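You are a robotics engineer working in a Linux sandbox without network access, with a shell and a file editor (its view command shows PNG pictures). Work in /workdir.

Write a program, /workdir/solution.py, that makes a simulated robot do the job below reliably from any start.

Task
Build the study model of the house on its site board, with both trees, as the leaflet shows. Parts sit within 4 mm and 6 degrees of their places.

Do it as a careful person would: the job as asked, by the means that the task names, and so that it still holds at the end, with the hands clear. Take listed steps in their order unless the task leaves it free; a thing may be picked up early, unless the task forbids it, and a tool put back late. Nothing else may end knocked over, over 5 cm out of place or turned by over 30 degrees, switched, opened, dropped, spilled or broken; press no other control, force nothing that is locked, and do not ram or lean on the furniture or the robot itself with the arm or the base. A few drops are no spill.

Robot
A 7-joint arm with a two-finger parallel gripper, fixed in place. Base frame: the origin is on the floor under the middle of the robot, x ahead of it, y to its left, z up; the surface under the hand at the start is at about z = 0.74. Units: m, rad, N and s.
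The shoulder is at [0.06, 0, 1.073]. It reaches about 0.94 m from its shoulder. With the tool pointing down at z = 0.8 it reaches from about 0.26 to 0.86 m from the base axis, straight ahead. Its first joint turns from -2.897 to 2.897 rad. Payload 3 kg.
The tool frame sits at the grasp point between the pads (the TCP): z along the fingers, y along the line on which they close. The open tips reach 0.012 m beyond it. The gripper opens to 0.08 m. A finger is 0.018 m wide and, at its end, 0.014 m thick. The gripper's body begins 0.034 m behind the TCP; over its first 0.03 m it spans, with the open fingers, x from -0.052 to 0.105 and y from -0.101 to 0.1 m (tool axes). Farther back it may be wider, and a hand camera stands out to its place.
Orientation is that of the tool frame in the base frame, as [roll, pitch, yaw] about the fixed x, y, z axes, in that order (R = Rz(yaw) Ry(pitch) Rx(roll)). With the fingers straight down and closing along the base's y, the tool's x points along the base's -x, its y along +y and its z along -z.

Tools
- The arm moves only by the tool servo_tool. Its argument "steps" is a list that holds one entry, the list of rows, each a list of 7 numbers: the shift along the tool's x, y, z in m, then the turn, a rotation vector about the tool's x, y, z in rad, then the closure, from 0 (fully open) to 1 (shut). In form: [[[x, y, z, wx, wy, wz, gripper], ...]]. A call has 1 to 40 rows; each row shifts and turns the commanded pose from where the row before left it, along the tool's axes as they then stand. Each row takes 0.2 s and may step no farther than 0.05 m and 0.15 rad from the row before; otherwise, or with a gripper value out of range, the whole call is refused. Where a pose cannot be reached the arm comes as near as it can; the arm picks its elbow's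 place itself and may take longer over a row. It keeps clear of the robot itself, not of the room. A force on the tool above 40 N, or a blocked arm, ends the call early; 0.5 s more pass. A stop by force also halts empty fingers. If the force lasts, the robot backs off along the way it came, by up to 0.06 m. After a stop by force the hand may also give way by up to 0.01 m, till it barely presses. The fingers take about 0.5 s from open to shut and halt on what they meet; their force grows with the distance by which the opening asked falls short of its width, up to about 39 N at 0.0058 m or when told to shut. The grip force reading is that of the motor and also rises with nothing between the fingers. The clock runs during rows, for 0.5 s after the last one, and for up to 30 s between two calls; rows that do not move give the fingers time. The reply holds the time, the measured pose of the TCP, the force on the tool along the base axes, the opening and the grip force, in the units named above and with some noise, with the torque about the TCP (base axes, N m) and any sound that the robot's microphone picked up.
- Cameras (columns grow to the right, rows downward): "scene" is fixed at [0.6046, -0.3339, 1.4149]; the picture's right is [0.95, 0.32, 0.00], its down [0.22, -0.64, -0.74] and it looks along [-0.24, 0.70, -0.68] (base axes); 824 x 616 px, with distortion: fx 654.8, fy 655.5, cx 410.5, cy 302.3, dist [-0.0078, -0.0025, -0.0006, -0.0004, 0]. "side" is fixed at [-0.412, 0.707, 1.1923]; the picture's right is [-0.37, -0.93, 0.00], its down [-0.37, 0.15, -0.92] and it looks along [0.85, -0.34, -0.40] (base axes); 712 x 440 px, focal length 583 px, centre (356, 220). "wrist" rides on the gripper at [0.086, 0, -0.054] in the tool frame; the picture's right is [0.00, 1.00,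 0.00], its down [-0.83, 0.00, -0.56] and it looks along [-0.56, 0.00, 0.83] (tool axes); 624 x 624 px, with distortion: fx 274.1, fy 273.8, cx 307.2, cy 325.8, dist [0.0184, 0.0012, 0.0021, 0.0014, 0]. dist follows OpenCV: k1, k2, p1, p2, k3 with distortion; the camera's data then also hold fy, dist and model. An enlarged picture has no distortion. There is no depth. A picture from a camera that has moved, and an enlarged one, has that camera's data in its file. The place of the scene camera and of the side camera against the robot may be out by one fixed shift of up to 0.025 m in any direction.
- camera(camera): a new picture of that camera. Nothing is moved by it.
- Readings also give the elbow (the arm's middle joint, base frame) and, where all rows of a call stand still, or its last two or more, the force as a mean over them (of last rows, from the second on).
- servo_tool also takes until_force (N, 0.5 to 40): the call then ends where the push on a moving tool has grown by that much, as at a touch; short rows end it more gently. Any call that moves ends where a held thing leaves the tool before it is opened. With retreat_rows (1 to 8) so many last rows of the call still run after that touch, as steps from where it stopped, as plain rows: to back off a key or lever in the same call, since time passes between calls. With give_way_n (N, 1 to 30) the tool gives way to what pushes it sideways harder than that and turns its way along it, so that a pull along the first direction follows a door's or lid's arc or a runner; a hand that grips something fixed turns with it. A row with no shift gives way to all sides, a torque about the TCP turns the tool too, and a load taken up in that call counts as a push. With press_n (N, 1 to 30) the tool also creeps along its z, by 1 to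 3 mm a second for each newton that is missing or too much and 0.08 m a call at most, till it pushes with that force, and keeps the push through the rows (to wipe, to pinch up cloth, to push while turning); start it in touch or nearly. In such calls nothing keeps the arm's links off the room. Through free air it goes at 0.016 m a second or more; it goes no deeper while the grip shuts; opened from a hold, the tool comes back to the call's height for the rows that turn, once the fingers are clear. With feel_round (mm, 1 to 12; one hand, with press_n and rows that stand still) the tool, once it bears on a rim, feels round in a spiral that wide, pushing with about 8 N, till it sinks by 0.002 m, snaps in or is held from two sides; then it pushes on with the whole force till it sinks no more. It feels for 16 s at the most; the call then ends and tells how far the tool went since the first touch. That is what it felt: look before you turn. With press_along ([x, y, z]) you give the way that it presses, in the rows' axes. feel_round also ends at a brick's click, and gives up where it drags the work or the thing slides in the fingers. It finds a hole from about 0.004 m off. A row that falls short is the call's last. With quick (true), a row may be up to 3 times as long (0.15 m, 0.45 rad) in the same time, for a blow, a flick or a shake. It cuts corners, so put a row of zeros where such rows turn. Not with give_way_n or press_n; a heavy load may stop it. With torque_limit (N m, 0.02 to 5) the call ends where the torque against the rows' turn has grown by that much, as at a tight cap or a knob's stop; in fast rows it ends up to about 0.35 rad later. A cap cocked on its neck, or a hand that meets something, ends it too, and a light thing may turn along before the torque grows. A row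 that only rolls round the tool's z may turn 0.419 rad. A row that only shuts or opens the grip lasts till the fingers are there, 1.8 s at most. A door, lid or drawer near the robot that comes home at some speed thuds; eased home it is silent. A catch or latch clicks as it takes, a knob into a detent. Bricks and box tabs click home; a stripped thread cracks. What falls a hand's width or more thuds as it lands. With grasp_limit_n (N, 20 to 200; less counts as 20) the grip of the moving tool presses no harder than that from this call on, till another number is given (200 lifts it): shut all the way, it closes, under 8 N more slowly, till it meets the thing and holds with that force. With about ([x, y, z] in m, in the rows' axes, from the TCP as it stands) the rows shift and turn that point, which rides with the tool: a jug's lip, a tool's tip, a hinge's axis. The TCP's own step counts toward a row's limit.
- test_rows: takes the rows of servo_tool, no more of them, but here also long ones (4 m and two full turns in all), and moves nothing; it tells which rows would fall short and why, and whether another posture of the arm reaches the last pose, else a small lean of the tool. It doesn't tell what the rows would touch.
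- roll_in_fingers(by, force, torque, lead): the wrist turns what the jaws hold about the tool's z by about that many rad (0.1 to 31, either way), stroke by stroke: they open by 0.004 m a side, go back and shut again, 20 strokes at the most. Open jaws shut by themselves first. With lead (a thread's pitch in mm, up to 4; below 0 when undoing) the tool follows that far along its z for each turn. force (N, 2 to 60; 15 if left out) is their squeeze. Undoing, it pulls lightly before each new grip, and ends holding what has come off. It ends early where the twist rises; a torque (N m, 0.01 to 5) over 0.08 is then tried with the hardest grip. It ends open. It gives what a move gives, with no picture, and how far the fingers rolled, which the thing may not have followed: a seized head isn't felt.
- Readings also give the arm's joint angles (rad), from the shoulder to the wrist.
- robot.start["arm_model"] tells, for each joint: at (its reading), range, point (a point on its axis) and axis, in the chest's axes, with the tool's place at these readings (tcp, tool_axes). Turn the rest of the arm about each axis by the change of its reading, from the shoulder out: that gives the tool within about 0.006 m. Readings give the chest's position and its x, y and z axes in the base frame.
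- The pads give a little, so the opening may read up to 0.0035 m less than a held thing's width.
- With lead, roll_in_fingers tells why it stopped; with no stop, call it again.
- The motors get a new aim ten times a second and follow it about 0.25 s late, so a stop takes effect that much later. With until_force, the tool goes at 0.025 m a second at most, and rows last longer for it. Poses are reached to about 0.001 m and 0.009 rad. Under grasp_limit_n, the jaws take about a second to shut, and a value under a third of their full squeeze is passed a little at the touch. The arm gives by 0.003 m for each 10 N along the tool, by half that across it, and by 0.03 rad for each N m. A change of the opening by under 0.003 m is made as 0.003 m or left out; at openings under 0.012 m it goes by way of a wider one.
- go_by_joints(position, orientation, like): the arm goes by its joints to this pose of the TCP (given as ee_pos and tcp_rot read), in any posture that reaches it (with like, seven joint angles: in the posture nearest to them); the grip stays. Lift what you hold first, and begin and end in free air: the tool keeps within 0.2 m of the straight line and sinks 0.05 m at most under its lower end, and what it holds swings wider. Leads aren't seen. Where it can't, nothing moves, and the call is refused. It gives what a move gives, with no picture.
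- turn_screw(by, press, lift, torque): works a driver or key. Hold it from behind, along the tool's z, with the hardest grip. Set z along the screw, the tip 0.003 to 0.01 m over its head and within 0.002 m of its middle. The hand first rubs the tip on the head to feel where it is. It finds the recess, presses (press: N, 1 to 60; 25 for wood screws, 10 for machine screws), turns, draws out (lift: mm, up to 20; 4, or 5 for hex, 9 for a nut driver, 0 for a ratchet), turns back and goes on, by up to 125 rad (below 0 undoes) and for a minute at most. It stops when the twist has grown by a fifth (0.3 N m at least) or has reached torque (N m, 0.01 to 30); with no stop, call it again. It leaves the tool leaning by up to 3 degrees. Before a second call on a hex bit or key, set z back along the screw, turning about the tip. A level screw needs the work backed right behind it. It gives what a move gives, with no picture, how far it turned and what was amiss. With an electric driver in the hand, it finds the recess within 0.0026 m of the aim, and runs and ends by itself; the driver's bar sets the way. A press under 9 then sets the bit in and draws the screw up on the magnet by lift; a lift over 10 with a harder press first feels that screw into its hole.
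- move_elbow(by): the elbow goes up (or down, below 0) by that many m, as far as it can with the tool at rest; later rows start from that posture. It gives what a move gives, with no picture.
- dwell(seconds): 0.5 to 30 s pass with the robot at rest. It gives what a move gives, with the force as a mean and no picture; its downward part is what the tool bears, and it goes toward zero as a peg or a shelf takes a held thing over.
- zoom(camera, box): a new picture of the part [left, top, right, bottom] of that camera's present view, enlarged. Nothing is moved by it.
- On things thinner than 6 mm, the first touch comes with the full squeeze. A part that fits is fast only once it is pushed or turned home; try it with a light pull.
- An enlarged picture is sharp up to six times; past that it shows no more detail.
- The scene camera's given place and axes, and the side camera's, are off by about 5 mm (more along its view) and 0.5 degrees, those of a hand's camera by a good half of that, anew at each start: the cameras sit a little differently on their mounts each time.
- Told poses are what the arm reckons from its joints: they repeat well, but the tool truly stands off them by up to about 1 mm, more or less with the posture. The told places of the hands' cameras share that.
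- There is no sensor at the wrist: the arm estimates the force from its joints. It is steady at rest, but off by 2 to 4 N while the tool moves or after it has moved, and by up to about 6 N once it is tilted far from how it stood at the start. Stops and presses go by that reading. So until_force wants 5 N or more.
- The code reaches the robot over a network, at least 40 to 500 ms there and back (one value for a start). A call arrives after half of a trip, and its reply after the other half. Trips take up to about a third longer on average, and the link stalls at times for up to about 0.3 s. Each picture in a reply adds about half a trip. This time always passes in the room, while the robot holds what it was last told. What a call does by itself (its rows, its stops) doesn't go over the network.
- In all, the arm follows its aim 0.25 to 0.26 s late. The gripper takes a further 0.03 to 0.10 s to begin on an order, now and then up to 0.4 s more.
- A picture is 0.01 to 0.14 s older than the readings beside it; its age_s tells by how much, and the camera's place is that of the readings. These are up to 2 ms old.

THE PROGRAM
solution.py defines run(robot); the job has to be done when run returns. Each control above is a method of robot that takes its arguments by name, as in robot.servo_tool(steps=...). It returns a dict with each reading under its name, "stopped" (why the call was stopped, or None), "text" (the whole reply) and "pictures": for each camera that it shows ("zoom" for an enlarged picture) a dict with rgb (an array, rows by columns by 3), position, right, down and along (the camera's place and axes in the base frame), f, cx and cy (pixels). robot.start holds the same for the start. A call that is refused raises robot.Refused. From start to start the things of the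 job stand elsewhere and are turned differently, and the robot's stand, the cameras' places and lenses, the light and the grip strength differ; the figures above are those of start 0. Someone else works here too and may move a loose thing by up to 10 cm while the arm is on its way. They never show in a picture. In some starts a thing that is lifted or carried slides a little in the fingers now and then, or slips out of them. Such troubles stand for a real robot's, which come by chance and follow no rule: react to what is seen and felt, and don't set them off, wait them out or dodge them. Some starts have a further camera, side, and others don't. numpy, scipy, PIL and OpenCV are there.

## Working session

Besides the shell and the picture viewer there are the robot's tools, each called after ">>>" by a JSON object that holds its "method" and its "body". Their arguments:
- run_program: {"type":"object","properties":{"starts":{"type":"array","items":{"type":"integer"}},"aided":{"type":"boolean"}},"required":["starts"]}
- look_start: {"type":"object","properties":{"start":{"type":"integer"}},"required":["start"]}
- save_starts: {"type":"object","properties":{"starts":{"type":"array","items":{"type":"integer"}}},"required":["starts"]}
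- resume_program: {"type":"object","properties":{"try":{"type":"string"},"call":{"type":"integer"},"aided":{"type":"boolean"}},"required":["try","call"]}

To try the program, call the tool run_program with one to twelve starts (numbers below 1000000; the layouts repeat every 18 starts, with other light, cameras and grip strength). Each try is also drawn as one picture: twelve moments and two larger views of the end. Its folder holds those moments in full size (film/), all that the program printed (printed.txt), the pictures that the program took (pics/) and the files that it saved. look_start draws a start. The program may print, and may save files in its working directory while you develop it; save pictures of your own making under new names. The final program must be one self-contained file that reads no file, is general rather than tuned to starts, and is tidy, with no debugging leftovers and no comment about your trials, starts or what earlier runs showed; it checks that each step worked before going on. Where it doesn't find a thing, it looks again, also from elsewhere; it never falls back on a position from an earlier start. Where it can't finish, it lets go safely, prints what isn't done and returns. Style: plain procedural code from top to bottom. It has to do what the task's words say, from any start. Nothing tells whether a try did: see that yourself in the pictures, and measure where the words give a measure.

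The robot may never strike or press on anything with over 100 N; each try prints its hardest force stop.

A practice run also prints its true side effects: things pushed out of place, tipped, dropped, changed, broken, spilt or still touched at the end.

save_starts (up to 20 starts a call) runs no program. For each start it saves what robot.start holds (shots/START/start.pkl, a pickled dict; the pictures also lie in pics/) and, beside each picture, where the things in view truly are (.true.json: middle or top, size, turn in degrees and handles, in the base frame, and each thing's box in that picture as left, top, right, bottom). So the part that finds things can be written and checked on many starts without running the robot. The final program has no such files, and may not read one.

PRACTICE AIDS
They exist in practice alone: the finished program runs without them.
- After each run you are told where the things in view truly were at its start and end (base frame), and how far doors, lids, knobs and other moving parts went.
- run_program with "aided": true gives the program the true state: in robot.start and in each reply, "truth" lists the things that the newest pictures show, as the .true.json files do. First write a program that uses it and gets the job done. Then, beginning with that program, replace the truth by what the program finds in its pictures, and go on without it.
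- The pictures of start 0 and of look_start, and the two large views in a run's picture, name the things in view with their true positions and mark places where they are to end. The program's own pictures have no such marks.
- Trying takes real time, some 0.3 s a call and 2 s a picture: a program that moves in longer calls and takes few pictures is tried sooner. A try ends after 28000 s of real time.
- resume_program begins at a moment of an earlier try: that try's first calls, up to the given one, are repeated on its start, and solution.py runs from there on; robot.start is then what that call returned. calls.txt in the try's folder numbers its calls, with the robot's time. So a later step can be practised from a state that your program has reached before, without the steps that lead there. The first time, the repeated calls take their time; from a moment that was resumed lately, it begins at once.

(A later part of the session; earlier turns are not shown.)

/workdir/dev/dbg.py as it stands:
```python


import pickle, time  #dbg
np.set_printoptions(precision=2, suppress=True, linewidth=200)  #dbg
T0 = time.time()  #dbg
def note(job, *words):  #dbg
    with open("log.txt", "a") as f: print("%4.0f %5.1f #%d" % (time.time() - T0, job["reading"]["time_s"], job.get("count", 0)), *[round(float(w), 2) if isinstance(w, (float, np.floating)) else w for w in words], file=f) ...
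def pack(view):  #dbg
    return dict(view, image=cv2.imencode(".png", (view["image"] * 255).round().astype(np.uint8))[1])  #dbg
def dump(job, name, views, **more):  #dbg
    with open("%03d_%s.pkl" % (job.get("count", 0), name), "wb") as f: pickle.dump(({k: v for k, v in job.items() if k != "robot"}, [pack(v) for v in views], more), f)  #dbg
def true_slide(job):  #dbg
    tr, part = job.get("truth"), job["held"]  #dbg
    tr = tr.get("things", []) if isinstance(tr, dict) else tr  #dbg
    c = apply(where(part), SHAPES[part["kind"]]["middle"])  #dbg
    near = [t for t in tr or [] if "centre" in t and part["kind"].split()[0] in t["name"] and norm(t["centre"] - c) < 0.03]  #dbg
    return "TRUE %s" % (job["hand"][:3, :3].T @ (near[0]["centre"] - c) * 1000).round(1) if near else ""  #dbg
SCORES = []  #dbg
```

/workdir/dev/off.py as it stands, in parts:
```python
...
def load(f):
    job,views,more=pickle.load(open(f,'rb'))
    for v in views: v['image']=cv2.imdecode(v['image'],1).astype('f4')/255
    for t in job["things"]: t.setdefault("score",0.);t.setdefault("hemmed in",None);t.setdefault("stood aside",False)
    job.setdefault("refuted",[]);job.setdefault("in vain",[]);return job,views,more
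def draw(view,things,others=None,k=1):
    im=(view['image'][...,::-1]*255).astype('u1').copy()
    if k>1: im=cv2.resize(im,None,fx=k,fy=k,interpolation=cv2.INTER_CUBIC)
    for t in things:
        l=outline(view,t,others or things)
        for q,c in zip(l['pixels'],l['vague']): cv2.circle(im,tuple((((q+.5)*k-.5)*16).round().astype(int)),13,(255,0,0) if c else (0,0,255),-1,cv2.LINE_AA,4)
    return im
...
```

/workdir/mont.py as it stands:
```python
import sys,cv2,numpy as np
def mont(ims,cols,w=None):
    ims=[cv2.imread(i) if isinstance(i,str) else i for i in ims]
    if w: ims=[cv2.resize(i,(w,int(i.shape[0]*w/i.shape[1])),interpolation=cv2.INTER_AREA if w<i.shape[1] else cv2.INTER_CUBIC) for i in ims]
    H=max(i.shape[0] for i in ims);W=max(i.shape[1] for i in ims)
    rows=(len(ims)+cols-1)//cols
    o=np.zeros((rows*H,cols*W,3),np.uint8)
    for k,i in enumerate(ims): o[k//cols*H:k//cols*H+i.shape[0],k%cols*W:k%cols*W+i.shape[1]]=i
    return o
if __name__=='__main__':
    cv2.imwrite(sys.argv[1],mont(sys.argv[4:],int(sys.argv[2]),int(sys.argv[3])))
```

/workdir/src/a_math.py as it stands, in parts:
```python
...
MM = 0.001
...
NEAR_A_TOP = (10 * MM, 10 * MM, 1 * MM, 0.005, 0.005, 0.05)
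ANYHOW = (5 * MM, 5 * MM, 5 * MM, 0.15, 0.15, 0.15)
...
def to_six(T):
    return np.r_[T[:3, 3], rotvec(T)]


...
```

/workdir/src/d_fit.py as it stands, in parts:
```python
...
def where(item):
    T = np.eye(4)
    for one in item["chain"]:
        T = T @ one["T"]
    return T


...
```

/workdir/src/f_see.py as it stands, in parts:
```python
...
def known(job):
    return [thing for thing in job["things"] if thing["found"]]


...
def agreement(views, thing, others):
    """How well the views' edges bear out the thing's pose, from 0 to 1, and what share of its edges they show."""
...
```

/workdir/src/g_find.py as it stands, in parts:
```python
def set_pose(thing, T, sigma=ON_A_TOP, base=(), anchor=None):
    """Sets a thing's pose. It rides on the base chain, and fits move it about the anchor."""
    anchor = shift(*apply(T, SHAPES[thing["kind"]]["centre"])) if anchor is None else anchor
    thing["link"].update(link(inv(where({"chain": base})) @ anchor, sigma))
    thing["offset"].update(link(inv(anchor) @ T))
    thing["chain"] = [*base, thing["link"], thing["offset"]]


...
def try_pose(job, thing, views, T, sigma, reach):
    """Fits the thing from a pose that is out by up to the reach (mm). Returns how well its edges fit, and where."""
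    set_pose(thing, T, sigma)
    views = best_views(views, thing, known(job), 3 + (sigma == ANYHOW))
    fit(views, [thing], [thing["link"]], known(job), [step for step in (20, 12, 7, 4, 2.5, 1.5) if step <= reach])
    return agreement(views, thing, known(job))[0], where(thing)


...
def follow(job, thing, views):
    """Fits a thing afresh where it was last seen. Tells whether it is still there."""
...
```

>>> {"method": "run_program", "body": {"starts": [300,301,302,303,304,305,306,307,308,309,310,311]}}

```text
start 300: the program ran to its end; ended at 1389 s after 1284 calls; force stops 0; side effects: none; picture: runs/049_start300/film.png
truly, at the start (base frame, m): site board middle [0.527, 0.357, 0.749], turned -45.0 degrees; window wall middle [0.426, 0.607, 0.778], turned -56.0 degrees; red wall middle [0.345, 0.603, 0.778], turned -56.0 degrees; blue wall middle [0.333, 0.495, 0.778], turned -56.0 degrees; model column middle [0.686, 0.219, 0.782], turned -45.0 degrees; model column middle [0.721, 0.184, 0.782], turned -45.0 degrees; model column middle [0.725, 0.258, 0.782], turned -45.0 degrees; model column middle [0.76, 0.223, 0.782], turned -45.0 degrees; model staircase middle [0.788, 0.135, 0.778], turned 25.0 degrees; long floor slab middle [0.696, 0.086, 0.746], turned 130.0 degrees; terrace slab middle [0.191, 0.474, 0.746], turned 71.0 degrees; notched wall middle [0.391, 0.533, 0.772], turned -56.0 degrees; notched wall middle [0.286, 0.564, 0.772], turned -56.0 degrees; roof beam middle [0.375, 0.274, 0.748], turned 165.0 degrees; roof beam middle [0.502, 0.162, 0.748], turned 107.0 degrees; roof slab middle [0.641, 0.01, 0.757], turned -44.0 degrees
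truly, at the end (base frame, m): site board middle [0.527, 0.357, 0.749], turned -45.0 degrees; window wall middle [0.544, 0.425, 0.78], turned -45.0 degrees; red wall middle [0.486, 0.458, 0.78], turned -135.0 degrees; blue wall middle [0.566, 0.337, 0.78], turned -45.0 degrees; model column middle [0.514, 0.407, 0.784], turned -45.0 degrees; model column middle [0.495, 0.288, 0.784], turned 45.0 degrees; model column middle [0.607, 0.357, 0.784], turned 45.0 degrees; model column middle [0.517, 0.265, 0.784], turned 135.0 degrees; model staircase middle [0.484, 0.344, 0.786], turned -45.0 degrees; long floor slab middle [0.543, 0.401, 0.818], turned -45.0 degrees; terrace slab middle [0.532, 0.302, 0.818], turned -46.0 degrees; notched wall middle [0.497, 0.447, 0.843], turned -134.0 degrees; notched wall middle [0.575, 0.369, 0.843], turned -134.0 degrees; roof beam middle [0.526, 0.397, 0.868], turned 135.0 degrees; roof beam middle [0.547, 0.418, 0.868], turned 135.0 degrees; roof slab middle [0.536, 0.408, 0.882], turned -45.0 degrees
actions [2, 1, 1, 1, 1, 1, 1, 1, 1, 1, 1, 1, 1, 2, 2, 1, 1] time 1930 pics 345

start 301: the program ran to its end; ended at 868 s after 853 calls; force stops 0; side effects: none; picture: runs/049_start301/film.png
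truly, at the start (base frame, m): site board middle [0.383, 0.428, 0.749], turned 135.0 degrees; window wall middle [0.262, 0.697, 0.778], turned -42.0 degrees; red wall middle [0.183, 0.673, 0.778], turned -42.0 degrees; blue wall middle [0.199, 0.565, 0.778], turned -42.0 degrees; model column middle [0.537, 0.236, 0.782], turned -45.0 degrees; model column middle [0.572, 0.201, 0.782], turned -45.0 degrees; model column middle [0.576, 0.275, 0.782], turned -45.0 degrees; model column middle [0.611, 0.24, 0.782], turned -45.0 degrees; model staircase middle [0.652, 0.135, 0.778], turned -147.0 degrees; long floor slab middle [0.532, 0.088, 0.746], turned 128.0 degrees; terrace slab middle [0.06, 0.419, 0.746], turned -125.0 degrees; notched wall middle [0.246, 0.617, 0.772], turned -42.0 degrees; notched wall middle [0.137, 0.621, 0.772], turned -42.0 degrees; roof beam middle [0.226, 0.286, 0.748], turned -2.0 degrees; roof beam middle [0.389, 0.19, 0.748], turned -81.0 degrees; roof slab middle [0.479, 0.02, 0.757], turned -47.0 degrees
truly, at the end (base frame, m): site board middle [0.383, 0.429, 0.749], turned 135.0 degrees; window wall middle [0.366, 0.361, 0.78], turned -45.0 degrees; red wall middle [0.424, 0.328, 0.78], turned -136.0 degrees; blue wall middle [0.344, 0.449, 0.78], turned -46.0 degrees; model column middle [0.397, 0.378, 0.784], turned 135.0 degrees; model column middle [0.304, 0.429, 0.784], turned 45.0 degrees; model column middle [0.394, 0.521, 0.784], turned 135.0 degrees; model column middle [0.416, 0.498, 0.784], turned 45.0 degrees; model staircase middle [0.427, 0.442, 0.786], turned 135.0 degrees; long floor slab middle [0.368, 0.385, 0.818], turned 135.0 degrees; terrace slab middle [0.379, 0.484, 0.818], turned 134.0 degrees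; notched wall middle [0.414, 0.339, 0.843], turned -135.0 degrees; notched wall middle [0.336, 0.417, 0.843], turned -135.0 degrees; roof beam middle [0.386, 0.389, 0.868], turned -45.0 degrees; roof beam middle [0.364, 0.367, 0.868], turned -45.0 degrees; roof slab middle [0.375, 0.378, 0.882], turned -45.0 degrees
actions [1, 1, 1, 1, 1, 1, 1, 1, 1, 1, 1, 1, 1, 1, 1, 1, 1] time 1228 pics 230

start 302: the program ran to its end; ended at 1119 s after 1084 calls; force stops 0; side effects: none; picture: runs/049_start302/film.png
truly, at the start (base frame, m): site board middle [0.456, 0.357, 0.749], turned -45.0 degrees; window wall middle [0.274, 0.678, 0.778], turned -31.0 degrees; red wall middle [0.202, 0.64, 0.778], turned -31.0 degrees; blue wall middle [0.238, 0.536, 0.778], turned -31.0 degrees; model column middle [0.696, 0.254, 0.782], turned -27.0 degrees; model column middle [0.741, 0.231, 0.782], turned -27.0 degrees; model column middle [0.721, 0.303, 0.782], turned -27.0 degrees; model column middle [0.766, 0.28, 0.782], turned -27.0 degrees; model staircase middle [0.86, 0.226, 0.778], turned 150.0 degrees; long floor slab middle [0.651, 0.141, 0.746], turned -38.0 degrees; terrace slab middle [0.078, 0.513, 0.746], turned -135.0 degrees; notched wall middle [0.274, 0.597, 0.772], turned -31.0 degrees; notched wall middle [0.166, 0.579, 0.772], turned -31.0 degrees; roof beam middle [0.295, 0.301, 0.748], turned 122.0 degrees; roof beam middle [0.416, 0.155, 0.748], turned -24.0 degrees; roof slab middle [0.558, 0.037, 0.757], turned -46.0 degrees
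truly, at the end (base frame, m): site board middle [0.456, 0.357, 0.749], turned -45.0 degrees; window wall middle [0.474, 0.425, 0.78], turned -45.0 degrees; red wall middle [0.416, 0.458, 0.78], turned 45.0 degrees; blue wall middle [0.496, 0.337, 0.78], turned -45.0 degrees; model column middle [0.443, 0.408, 0.784], turned -45.0 degrees; model column middle [0.424, 0.288, 0.784], turned 45.0 degrees; model column middle [0.536, 0.357, 0.784], turned 45.0 degrees; model column middle [0.446, 0.266, 0.784], turned 135.0 degrees; model staircase middle [0.413, 0.344, 0.786], turned -45.0 degrees; long floor slab middle [0.472, 0.402, 0.818], turned -45.0 degrees; terrace slab middle [0.461, 0.302, 0.818], turned -45.0 degrees; notched wall middle [0.427, 0.448, 0.843], turned 45.0 degrees; notched wall middle [0.504, 0.37, 0.843], turned -135.0 degrees; roof beam middle [0.476, 0.419, 0.868], turned 135.0 degrees; roof beam middle [0.454, 0.398, 0.868], turned 135.0 degrees; roof slab middle [0.465, 0.409, 0.882], turned 135.0 degrees
actions [1, 1, 1, 1, 1, 1, 1, 1, 1, 1, 1, 1, 1, 1, 1, 1, 1] time 1558 pics 280

start 303: the program ran to its end; ended at 1534 s after 1128 calls; force stops 0; side effects: none; picture: runs/049_start303/film.png
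truly, at the start (base frame, m): site board middle [0.254, 0.545, 0.749], turned -38.0 degrees; window wall middle [0.161, 0.83, 0.778], turned -45.0 degrees; red wall middle [0.082, 0.809, 0.778], turned -45.0 degrees; blue wall middle [0.092, 0.701, 0.778], turned -45.0 degrees; model column middle [0.408, 0.38, 0.782], turned -47.0 degrees; model column middle [0.442, 0.344, 0.782], turned -47.0 degrees; model column middle [0.448, 0.418, 0.782], turned -47.0 degrees; model column middle [0.483, 0.381, 0.782], turned -47.0 degrees; model staircase middle [0.565, 0.218, 0.778], turned 123.0 degrees; long floor slab middle [0.434, 0.24, 0.746], turned -50.0 degrees; terrace slab middle [-0.094, 0.708, 0.746], turned -110.0 degrees; notched wall middle [0.142, 0.75, 0.772], turned -45.0 degrees; notched wall middle [0.033, 0.76, 0.772], turned -45.0 degrees; roof beam middle [0.118, 0.434, 0.748], turned -44.0 degrees; roof beam middle [0.253, 0.28, 0.748], turned 99.0 degrees; roof slab middle [0.375, 0.128, 0.757], turned -25.0 degrees
truly, at the end (base frame, m): site board middle [0.254, 0.545, 0.749], turned -38.0 degrees; window wall middle [0.263, 0.615, 0.78], turned -38.0 degrees; red wall middle [0.202, 0.641, 0.78], turned 52.0 degrees; blue wall middle [0.296, 0.53, 0.78], turned -38.0 degrees; model column middle [0.235, 0.594, 0.784], turned 142.0 degrees; model column middle [0.333, 0.555, 0.784], turned 52.0 degrees; model column middle [0.255, 0.453, 0.784], turned 142.0 degrees; model column middle [0.23, 0.473, 0.784], turned 52.0 degrees; model staircase middle [0.213, 0.527, 0.786], turned -39.0 degrees; long floor slab middle [0.264, 0.591, 0.818], turned -39.0 degrees; terrace slab middle [0.265, 0.491, 0.818], turned -38.0 degrees; notched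 wall middle [0.213, 0.632, 0.843], turned -129.0 degrees; notched wall middle [0.299, 0.563, 0.843], turned -129.0 degrees; roof beam middle [0.247, 0.586, 0.868], turned -38.0 degrees; roof beam middle [0.266, 0.61, 0.868], turned 142.0 degrees; roof slab middle [0.256, 0.597, 0.882], turned 142.0 degrees
actions [1, 1, 1, 1, 2, 1, 3, 1, 3, 1, 1, 1, 1, 1, 2, 1, 1] time 1759 pics 295

start 304: the program ran to its end; ended at 1124 s after 1039 calls; force stops 0; side effects: none; picture: runs/049_start304/film.png
truly, at the start (base frame, m): site board middle [0.423, 0.386, 0.749], turned -44.0 degrees; window wall middle [0.296, 0.661, 0.778], turned -58.0 degrees; red wall middle [0.214, 0.66, 0.778], turned -58.0 degrees; blue wall middle [0.199, 0.552, 0.778], turned -58.0 degrees; model column middle [0.587, 0.261, 0.782], turned -59.0 degrees; model column middle [0.612, 0.218, 0.782], turned -59.0 degrees; model column middle [0.634, 0.289, 0.782], turned -59.0 degrees; model column middle [0.659, 0.246, 0.782], turned -59.0 degrees; model staircase middle [0.721, -0.018, 0.778], turned 39.0 degrees; long floor slab middle [0.625, 0.083, 0.746], turned -45.0 degrees; terrace slab middle [0.088, 0.505, 0.746], turned -142.0 degrees; notched wall middle [0.259, 0.589, 0.772], turned -58.0 degrees; notched wall middle [0.155, 0.623, 0.772], turned -58.0 degrees; roof beam middle [0.275, 0.356, 0.748], turned -51.0 degrees; roof beam middle [0.391, 0.203, 0.748], turned -21.0 degrees; roof slab middle [0.59, -0.04, 0.757], turned -43.0 degrees
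truly, at the end (base frame, m): site board middle [0.423, 0.386, 0.749], turned -44.0 degrees; window wall middle [0.44, 0.454, 0.78], turned -44.0 degrees; red wall middle [0.381, 0.486, 0.78], turned 46.0 degrees; blue wall middle [0.463, 0.366, 0.78], turned -44.0 degrees; model column middle [0.41, 0.436, 0.784], turned -44.0 degrees; model column middle [0.392, 0.317, 0.784], turned -135.0 degrees; model column middle [0.503, 0.387, 0.784], turned -134.0 degrees; model column middle [0.414, 0.294, 0.784], turned 45.0 degrees; model staircase middle [0.381, 0.372, 0.786], turned -44.0 degrees; long floor slab middle [0.439, 0.431, 0.818], turned -44.0 degrees; terrace slab middle [0.429, 0.331, 0.818], turned -45.0 degrees; notched wall middle [0.393, 0.476, 0.843], turned 46.0 degrees; notched wall middle [0.471, 0.399, 0.843], turned -134.0 degrees; roof beam middle [0.443, 0.449, 0.868], turned 136.0 degrees; roof beam middle [0.422, 0.427, 0.868], turned -44.0 degrees; roof slab middle [0.432, 0.438, 0.882], turned 136.0 degrees
actions [1, 1, 1, 1, 1, 1, 4, 1, 1, 1, 1, 1, 1, 1, 1, 1, 1] time 1524 pics 277

start 305: the program ran to its end; ended at 1203 s after 1193 calls; force stops 0; side effects: none; picture: runs/049_start305/film.png
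truly, at the start (base frame, m): site board middle [0.532, -0.097, 0.749], turned -88.0 degrees; window wall middle [0.603, 0.189, 0.778], turned -97.0 degrees; red wall middle [0.539, 0.239, 0.778], turned -97.0 degrees; blue wall middle [0.459, 0.165, 0.778], turned -97.0 degrees; model column middle [0.488, -0.329, 0.782], turned -90.0 degrees; model column middle [0.488, -0.379, 0.782], turned -90.0 degrees; model column middle [0.543, -0.329, 0.782], turned -90.0 degrees; model column middle [0.543, -0.379, 0.782], turned -90.0 degrees; model staircase middle [0.579, -0.492, 0.778], turned -78.0 degrees; long floor slab middle [0.398, -0.398, 0.746], turned -87.0 degrees; terrace slab middle [0.345, 0.272, 0.746], turned -8.0 degrees; notched wall middle [0.529, 0.156, 0.772], turned -97.0 degrees; notched wall middle [0.469, 0.248, 0.772], turned -97.0 degrees; roof beam middle [0.379, -0.062, 0.748], turned -67.0 degrees; roof beam middle [0.3, -0.05, 0.748], turned -80.0 degrees; roof slab middle [0.314, -0.428, 0.757], turned -90.0 degrees
truly, at the end (base frame, m): site board middle [0.533, -0.097, 0.749], turned -88.0 degrees; window wall middle [0.592, -0.059, 0.78], turned 92.0 degrees; red wall middle [0.571, 0.004, 0.78], turned -178.0 degrees; blue wall middle [0.548, -0.139, 0.78], turned -88.0 degrees; model column middle [0.557, -0.052, 0.784], turned -88.0 degrees; model column middle [0.462, -0.126, 0.784], turned 2.0 degrees; model column middle [0.591, -0.152, 0.784], turned 2.0 degrees; model column middle [0.463, -0.158, 0.784], turned 92.0 degrees; model staircase middle [0.492, -0.078, 0.786], turned -88.0 degrees; long floor slab middle [0.575, -0.076, 0.818], turned -88.0 degrees; terrace slab middle [0.498, -0.141, 0.818], turned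 -87.0 degrees; notched wall middle [0.577, -0.121, 0.843], turned -178.0 degrees; notched wall middle [0.572, -0.011, 0.843], turned -178.0 degrees; roof beam middle [0.56, -0.066, 0.868], turned -88.0 degrees; roof beam middle [0.59, -0.066, 0.868], turned 92.0 degrees; roof slab middle [0.575, -0.066, 0.882], turned 92.0 degrees
actions [1, 1, 2, 1, 1, 1, 1, 1, 1, 1, 1, 1, 1, 1, 1, 1, 1] time 1658 pics 317

start 306: the program ran to its end; ended at 1122 s after 971 calls; force stops 0; side effects: none; picture: runs/049_start306/film.png
truly, at the start (base frame, m): site board middle [0.411, 0.438, 0.749], turned 139.0 degrees; window wall middle [0.241, 0.721, 0.778], turned -54.0 degrees; red wall middle [0.159, 0.715, 0.778], turned -54.0 degrees; blue wall middle [0.151, 0.606, 0.778], turned -54.0 degrees; model column middle [0.559, 0.31, 0.782], turned -47.0 degrees; model column middle [0.593, 0.274, 0.782], turned -47.0 degrees; model column middle [0.599, 0.348, 0.782], turned -47.0 degrees; model column middle [0.633, 0.312, 0.782], turned -47.0 degrees; model staircase middle [0.455, 0.181, 0.778], turned 23.0 degrees; long floor slab middle [0.584, 0.115, 0.746], turned 140.0 degrees; terrace slab middle [0.111, 0.489, 0.746], turned 142.0 degrees; notched wall middle [0.208, 0.646, 0.772], turned -54.0 degrees; notched wall middle [0.102, 0.674, 0.772], turned -54.0 degrees; roof beam middle [0.297, 0.222, 0.748], turned -50.0 degrees; roof beam middle [0.292, 0.325, 0.748], turned 112.0 degrees; roof slab middle [0.533, 0.042, 0.757], turned -45.0 degrees
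truly, at the end (base frame, m): site board middle [0.411, 0.438, 0.749], turned 139.0 degrees; window wall middle [0.399, 0.369, 0.78], turned -41.0 degrees; red wall middle [0.459, 0.34, 0.78], turned -131.0 degrees; blue wall middle [0.371, 0.456, 0.78], turned -41.0 degrees; model column middle [0.427, 0.389, 0.784], turned 48.0 degrees; model column middle [0.44, 0.509, 0.784], turned 139.0 degrees; model column middle [0.333, 0.433, 0.784], turned 48.0 degrees; model column middle [0.416, 0.53, 0.784], turned -41.0 degrees; model staircase middle [0.453, 0.454, 0.786], turned 138.0 degrees; long floor slab middle [0.399, 0.393, 0.818], turned 139.0 degrees; terrace slab middle [0.404, 0.493, 0.818], turned 138.0 degrees; notched wall middle [0.448, 0.351, 0.843], turned -131.0 degrees; notched wall middle [0.365, 0.424, 0.843], turned -131.0 degrees; roof beam middle [0.397, 0.376, 0.868], turned -41.0 degrees; roof beam middle [0.417, 0.399, 0.868], turned -41.0 degrees; roof slab middle [0.407, 0.388, 0.882], turned -42.0 degrees
actions [1, 1, 1, 1, 1, 1, 1, 1, 1, 1, 1, 1, 1, 1, 1, 1, 1] time 1484 pics 274

start 307: the program ran to its end; ended at 1502 s after 1022 calls; force stops 0; side effects: none; picture: runs/049_start307/film.png
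truly, at the start (base frame, m): site board middle [0.374, 0.468, 0.749], turned -59.0 degrees; window wall middle [0.249, 0.737, 0.778], turned -71.0 degrees; red wall middle [0.169, 0.753, 0.778], turned -71.0 degrees; blue wall middle [0.131, 0.651, 0.778], turned -71.0 degrees; model column middle [0.555, 0.29, 0.782], turned -50.0 degrees; model column middle [0.587, 0.251, 0.782], turned -50.0 degrees; model column middle [0.597, 0.325, 0.782], turned -50.0 degrees; model column middle [0.629, 0.287, 0.782], turned -50.0 degrees; model staircase middle [0.667, 0.082, 0.778], turned 29.0 degrees; long floor slab middle [0.548, 0.166, 0.746], turned -47.0 degrees; terrace slab middle [0.002, 0.615, 0.746], turned -22.0 degrees; notched wall middle [0.197, 0.674, 0.772], turned -71.0 degrees; notched wall middle [0.103, 0.73, 0.772], turned -71.0 degrees; roof beam middle [0.213, 0.354, 0.748], turned -43.0 degrees; roof beam middle [0.397, 0.213, 0.748], turned -140.0 degrees; roof slab middle [0.474, 0.122, 0.757], turned -38.0 degrees
truly, at the end (base frame, m): site board middle [0.374, 0.468, 0.749], turned -59.0 degrees; window wall middle [0.408, 0.53, 0.78], turned -59.0 degrees; red wall middle [0.36, 0.576, 0.78], turned 31.0 degrees; blue wall middle [0.408, 0.439, 0.78], turned -59.0 degrees; model column middle [0.342, 0.382, 0.784], turned -59.0 degrees; model column middle [0.451, 0.449, 0.784], turned 31.0 degrees; model column middle [0.374, 0.52, 0.784], turned -59.0 degrees; model column middle [0.326, 0.409, 0.784], turned 31.0 degrees; model staircase middle [0.329, 0.466, 0.786], turned -59.0 degrees; long floor slab middle [0.401, 0.507, 0.818], turned -60.0 degrees; terrace slab middle [0.365, 0.414, 0.818], turned -59.0 degrees; notched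 wall middle [0.368, 0.563, 0.843], turned -150.0 degrees; notched wall middle [0.423, 0.468, 0.843], turned 30.0 degrees; roof beam middle [0.409, 0.523, 0.868], turned -60.0 degrees; roof beam middle [0.383, 0.508, 0.868], turned -60.0 degrees; roof slab middle [0.396, 0.516, 0.882], turned 120.0 degrees
actions [1, 1, 1, 1, 1, 1, 1, 1, 1, 1, 1, 1, 1, 1, 1, 1, 1] time 1803 pics 269

start 308: the program ran to its end; ended at 1467 s after 1300 calls; force stops 0; side effects: none; picture: runs/049_start308/film.png
truly, at the start (base frame, m): site board middle [0.548, 0.39, 0.749], turned -47.0 degrees; window wall middle [0.41, 0.666, 0.778], turned -62.0 degrees; red wall middle [0.328, 0.67, 0.778], turned -62.0 degrees; blue wall middle [0.306, 0.563, 0.778], turned -62.0 degrees; model column middle [0.688, 0.21, 0.782], turned -48.0 degrees; model column middle [0.721, 0.172, 0.782], turned -48.0 degrees; model column middle [0.729, 0.246, 0.782], turned -48.0 degrees; model column middle [0.762, 0.209, 0.782], turned -48.0 degrees; model staircase middle [0.906, 0.205, 0.778], turned 103.0 degrees; long floor slab middle [0.687, 0.076, 0.746], turned -40.0 degrees; terrace slab middle [0.213, 0.486, 0.746], turned -92.0 degrees; notched wall middle [0.368, 0.596, 0.772], turned -62.0 degrees; notched wall middle [0.266, 0.637, 0.772], turned -62.0 degrees; roof beam middle [0.385, 0.301, 0.748], turned -86.0 degrees; roof beam middle [0.532, 0.168, 0.748], turned -3.0 degrees; roof slab middle [0.625, 0.014, 0.757], turned 142.0 degrees
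truly, at the end (base frame, m): site board middle [0.548, 0.39, 0.749], turned -47.0 degrees; window wall middle [0.567, 0.458, 0.78], turned -47.0 degrees; red wall middle [0.51, 0.492, 0.78], turned 43.0 degrees; blue wall middle [0.587, 0.369, 0.78], turned -47.0 degrees; model column middle [0.536, 0.441, 0.784], turned -47.0 degrees; model column middle [0.513, 0.322, 0.784], turned 43.0 degrees; model column middle [0.627, 0.388, 0.784], turned 43.0 degrees; model column middle [0.535, 0.299, 0.784], turned 133.0 degrees; model staircase middle [0.504, 0.378, 0.786], turned -47.0 degrees; long floor slab middle [0.565, 0.434, 0.818], turned -47.0 degrees; terrace slab middle [0.55, 0.335, 0.818], turned -47.0 degrees; notched wall middle [0.595, 0.401, 0.843], turned -137.0 degrees; notched wall middle [0.52, 0.481, 0.843], turned -137.0 degrees; roof beam middle [0.568, 0.452, 0.868], turned 133.0 degrees; roof beam middle [0.547, 0.431, 0.868], turned -47.0 degrees; roof slab middle [0.558, 0.441, 0.882], turned 133.0 degrees
actions [1, 1, 1, 1, 1, 1, 1, 2, 1, 1, 1, 1, 1, 1, 1, 1, 1] time 1945 pics 321

start 309: the program ran to its end; ended at 1353 s after 979 calls; force stops 0; side effects: none; picture: runs/049_start309/film.png
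truly, at the start (base frame, m): site board middle [0.451, 0.48, 0.749], turned -56.0 degrees; window wall middle [0.335, 0.736, 0.778], turned -60.0 degrees; red wall middle [0.253, 0.738, 0.778], turned -60.0 degrees; blue wall middle [0.234, 0.63, 0.778], turned -60.0 degrees; model column middle [0.603, 0.299, 0.782], turned -39.0 degrees; model column middle [0.642, 0.268, 0.782], turned -39.0 degrees; model column middle [0.637, 0.342, 0.782], turned -39.0 degrees; model column middle [0.676, 0.311, 0.782], turned -39.0 degrees; model staircase middle [0.726, 0.222, 0.778], turned 46.0 degrees; long floor slab middle [0.59, 0.207, 0.746], turned -49.0 degrees; terrace slab middle [0.157, 0.539, 0.746], turned 60.0 degrees; notched wall middle [0.295, 0.665, 0.772], turned -60.0 degrees; notched wall middle [0.193, 0.703, 0.772], turned -60.0 degrees; roof beam middle [0.277, 0.361, 0.748], turned 113.0 degrees; roof beam middle [0.397, 0.33, 0.748], turned -49.0 degrees; roof slab middle [0.557, 0.112, 0.757], turned -53.0 degrees
truly, at the end (base frame, m): site board middle [0.451, 0.481, 0.749], turned -56.0 degrees; window wall middle [0.48, 0.545, 0.78], turned -56.0 degrees; red wall middle [0.429, 0.587, 0.78], turned -146.0 degrees; blue wall middle [0.486, 0.454, 0.78], turned -56.0 degrees; model column middle [0.447, 0.533, 0.784], turned -56.0 degrees; model column middle [0.406, 0.419, 0.784], turned 35.0 degrees; model column middle [0.529, 0.467, 0.784], turned 34.0 degrees; model column middle [0.424, 0.393, 0.784], turned -56.0 degrees; model staircase middle [0.406, 0.476, 0.786], turned -56.0 degrees; long floor slab middle [0.475, 0.522, 0.818], turned -56.0 degrees; terrace slab middle [0.445, 0.426, 0.818], turned -55.0 degrees; notched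 wall middle [0.438, 0.576, 0.843], turned 34.0 degrees; notched wall middle [0.5, 0.486, 0.843], turned 34.0 degrees; roof beam middle [0.482, 0.54, 0.868], turned 124.0 degrees; roof beam middle [0.456, 0.523, 0.868], turned 124.0 degrees; roof slab middle [0.469, 0.531, 0.882], turned 124.0 degrees
actions [1, 1, 1, 1, 1, 2, 1, 2, 1, 1, 1, 1, 1, 1, 1, 1, 1] time 1662 pics 268

start 310: the program ran to its end; ended at 1101 s after 448 calls; force stops 0; side effects: none; picture: runs/049_start310/film.png
truly, at the start (base frame, m): site board middle [0.259, 0.496, 0.749], turned -44.0 degrees; window wall middle [0.074, 0.839, 0.778], turned -22.0 degrees; red wall middle [0.01, 0.79, 0.778], turned -22.0 degrees; blue wall middle [0.062, 0.694, 0.778], turned -22.0 degrees; model column middle [0.403, 0.361, 0.782], turned -45.0 degrees; model column middle [0.438, 0.325, 0.782], turned -45.0 degrees; model column middle [0.442, 0.4, 0.782], turned -45.0 degrees; model column middle [0.477, 0.364, 0.782], turned -45.0 degrees; model staircase middle [0.655, 0.485, 0.778], turned -86.0 degrees; long floor slab middle [0.506, 0.202, 0.746], turned -46.0 degrees; terrace slab middle [-0.129, 0.666, 0.746], turned -89.0 degrees; notched wall middle [0.088, 0.759, 0.772], turned -22.0 degrees; notched wall middle [-0.016, 0.725, 0.772], turned -22.0 degrees; roof beam middle [-0.007, 0.553, 0.748], turned 136.0 degrees; roof beam middle [0.252, 0.3, 0.748], turned 133.0 degrees; roof slab middle [0.381, 0.163, 0.757], turned 128.0 degrees
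truly, at the end (base frame, m): site board middle [0.259, 0.496, 0.749], turned -44.0 degrees; window wall middle [0.086, 0.881, 0.778], turned -18.0 degrees; red wall middle [0.216, 0.596, 0.78], turned -133.0 degrees; blue wall middle [0.299, 0.477, 0.78], turned -43.0 degrees; model column middle [0.403, 0.361, 0.782], turned -45.0 degrees; model column middle [0.438, 0.325, 0.782], turned -45.0 degrees; model column middle [0.442, 0.4, 0.782], turned -45.0 degrees; model column middle [0.477, 0.364, 0.782], turned -45.0 degrees; model staircase middle [0.655, 0.485, 0.778], turned -86.0 degrees; long floor slab middle [0.506, 0.202, 0.746], turned -46.0 degrees; terrace slab middle [-0.129, 0.666, 0.746], turned -89.0 degrees; notched wall middle [0.103, 0.795, 0.772], turned -18.0 degrees; notched wall middle [0.002, 0.753, 0.772], turned -17.0 degrees; roof beam middle [-0.007, 0.553, 0.748], turned 136.0 degrees; roof beam middle [0.252, 0.3, 0.748], turned 133.0 degrees; roof slab middle [0.381, 0.163, 0.757], turned 128.0 degrees
actions [1, 1, 18, 0, 0, 0, 0, 0, 0, 0, 0, 0, 0, 0, 0, 0, 0] time 2524 pics 143
Gave up: the hand finds no hold on the window wall. Not done: window wall, column, column, column, column, staircase, long slab, terrace slab, notched wall, notched wall, beam, beam, roof, tree, tree.

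start 311: the program ran to its end; ended at 1044 s after 1076 calls; force stops 0; side effects: none; picture: runs/049_start311/film.png
truly, at the start (base frame, m): site board middle [0.495, -0.032, 0.749], turned -95.0 degrees; window wall middle [0.607, 0.253, 0.778], turned -105.0 degrees; red wall middle [0.55, 0.313, 0.778], turned -105.0 degrees; blue wall middle [0.461, 0.25, 0.778], turned -105.0 degrees; model column middle [0.482, -0.282, 0.782], turned -88.0 degrees; model column middle [0.484, -0.332, 0.782], turned -88.0 degrees; model column middle [0.537, -0.279, 0.782], turned -88.0 degrees; model column middle [0.539, -0.329, 0.782], turned -88.0 degrees; model staircase middle [0.694, -0.381, 0.778], turned -6.0 degrees; long floor slab middle [0.407, -0.361, 0.746], turned -92.0 degrees; terrace slab middle [0.328, 0.235, 0.746], turned 164.0 degrees; notched wall middle [0.528, 0.232, 0.772], turned -105.0 degrees; notched wall middle [0.483, 0.331, 0.772], turned -105.0 degrees; roof beam middle [0.329, -0.01, 0.748], turned 95.0 degrees; roof beam middle [0.285, -0.041, 0.748], turned 98.0 degrees; roof slab middle [0.314, -0.304, 0.757], turned 105.0 degrees
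truly, at the end (base frame, m): site board middle [0.495, -0.032, 0.749], turned -95.0 degrees; window wall middle [0.558, -0.001, 0.78], turned -95.0 degrees; red wall middle [0.544, 0.064, 0.78], turned 175.0 degrees; blue wall middle [0.505, -0.074, 0.78], turned 85.0 degrees; model column middle [0.524, 0.011, 0.784], turned -95.0 degrees; model column middle [0.546, -0.092, 0.784], turned 175.0 degrees; model column middle [0.419, -0.084, 0.784], turned 85.0 degrees; model column middle [0.421, -0.052, 0.784], turned 175.0 degrees; model staircase middle [0.457, -0.008, 0.786], turned -95.0 degrees; long floor slab middle [0.539, -0.015, 0.818], turned -94.0 degrees; terrace slab middle [0.456, -0.071, 0.818], turned -94.0 degrees; notched wall middle [0.544, 0.05, 0.843], turned 175.0 degrees; notched wall middle [0.535, -0.06, 0.843], turned 176.0 degrees; roof beam middle [0.555, -0.006, 0.868], turned 86.0 degrees; roof beam middle [0.525, -0.004, 0.868], turned -94.0 degrees; roof slab middle [0.54, -0.005, 0.882], turned 85.0 degrees
actions [1, 1, 1, 1, 1, 1, 1, 1, 1, 1, 1, 1, 1, 1, 1, 1, 1] time 1465 pics 272
```

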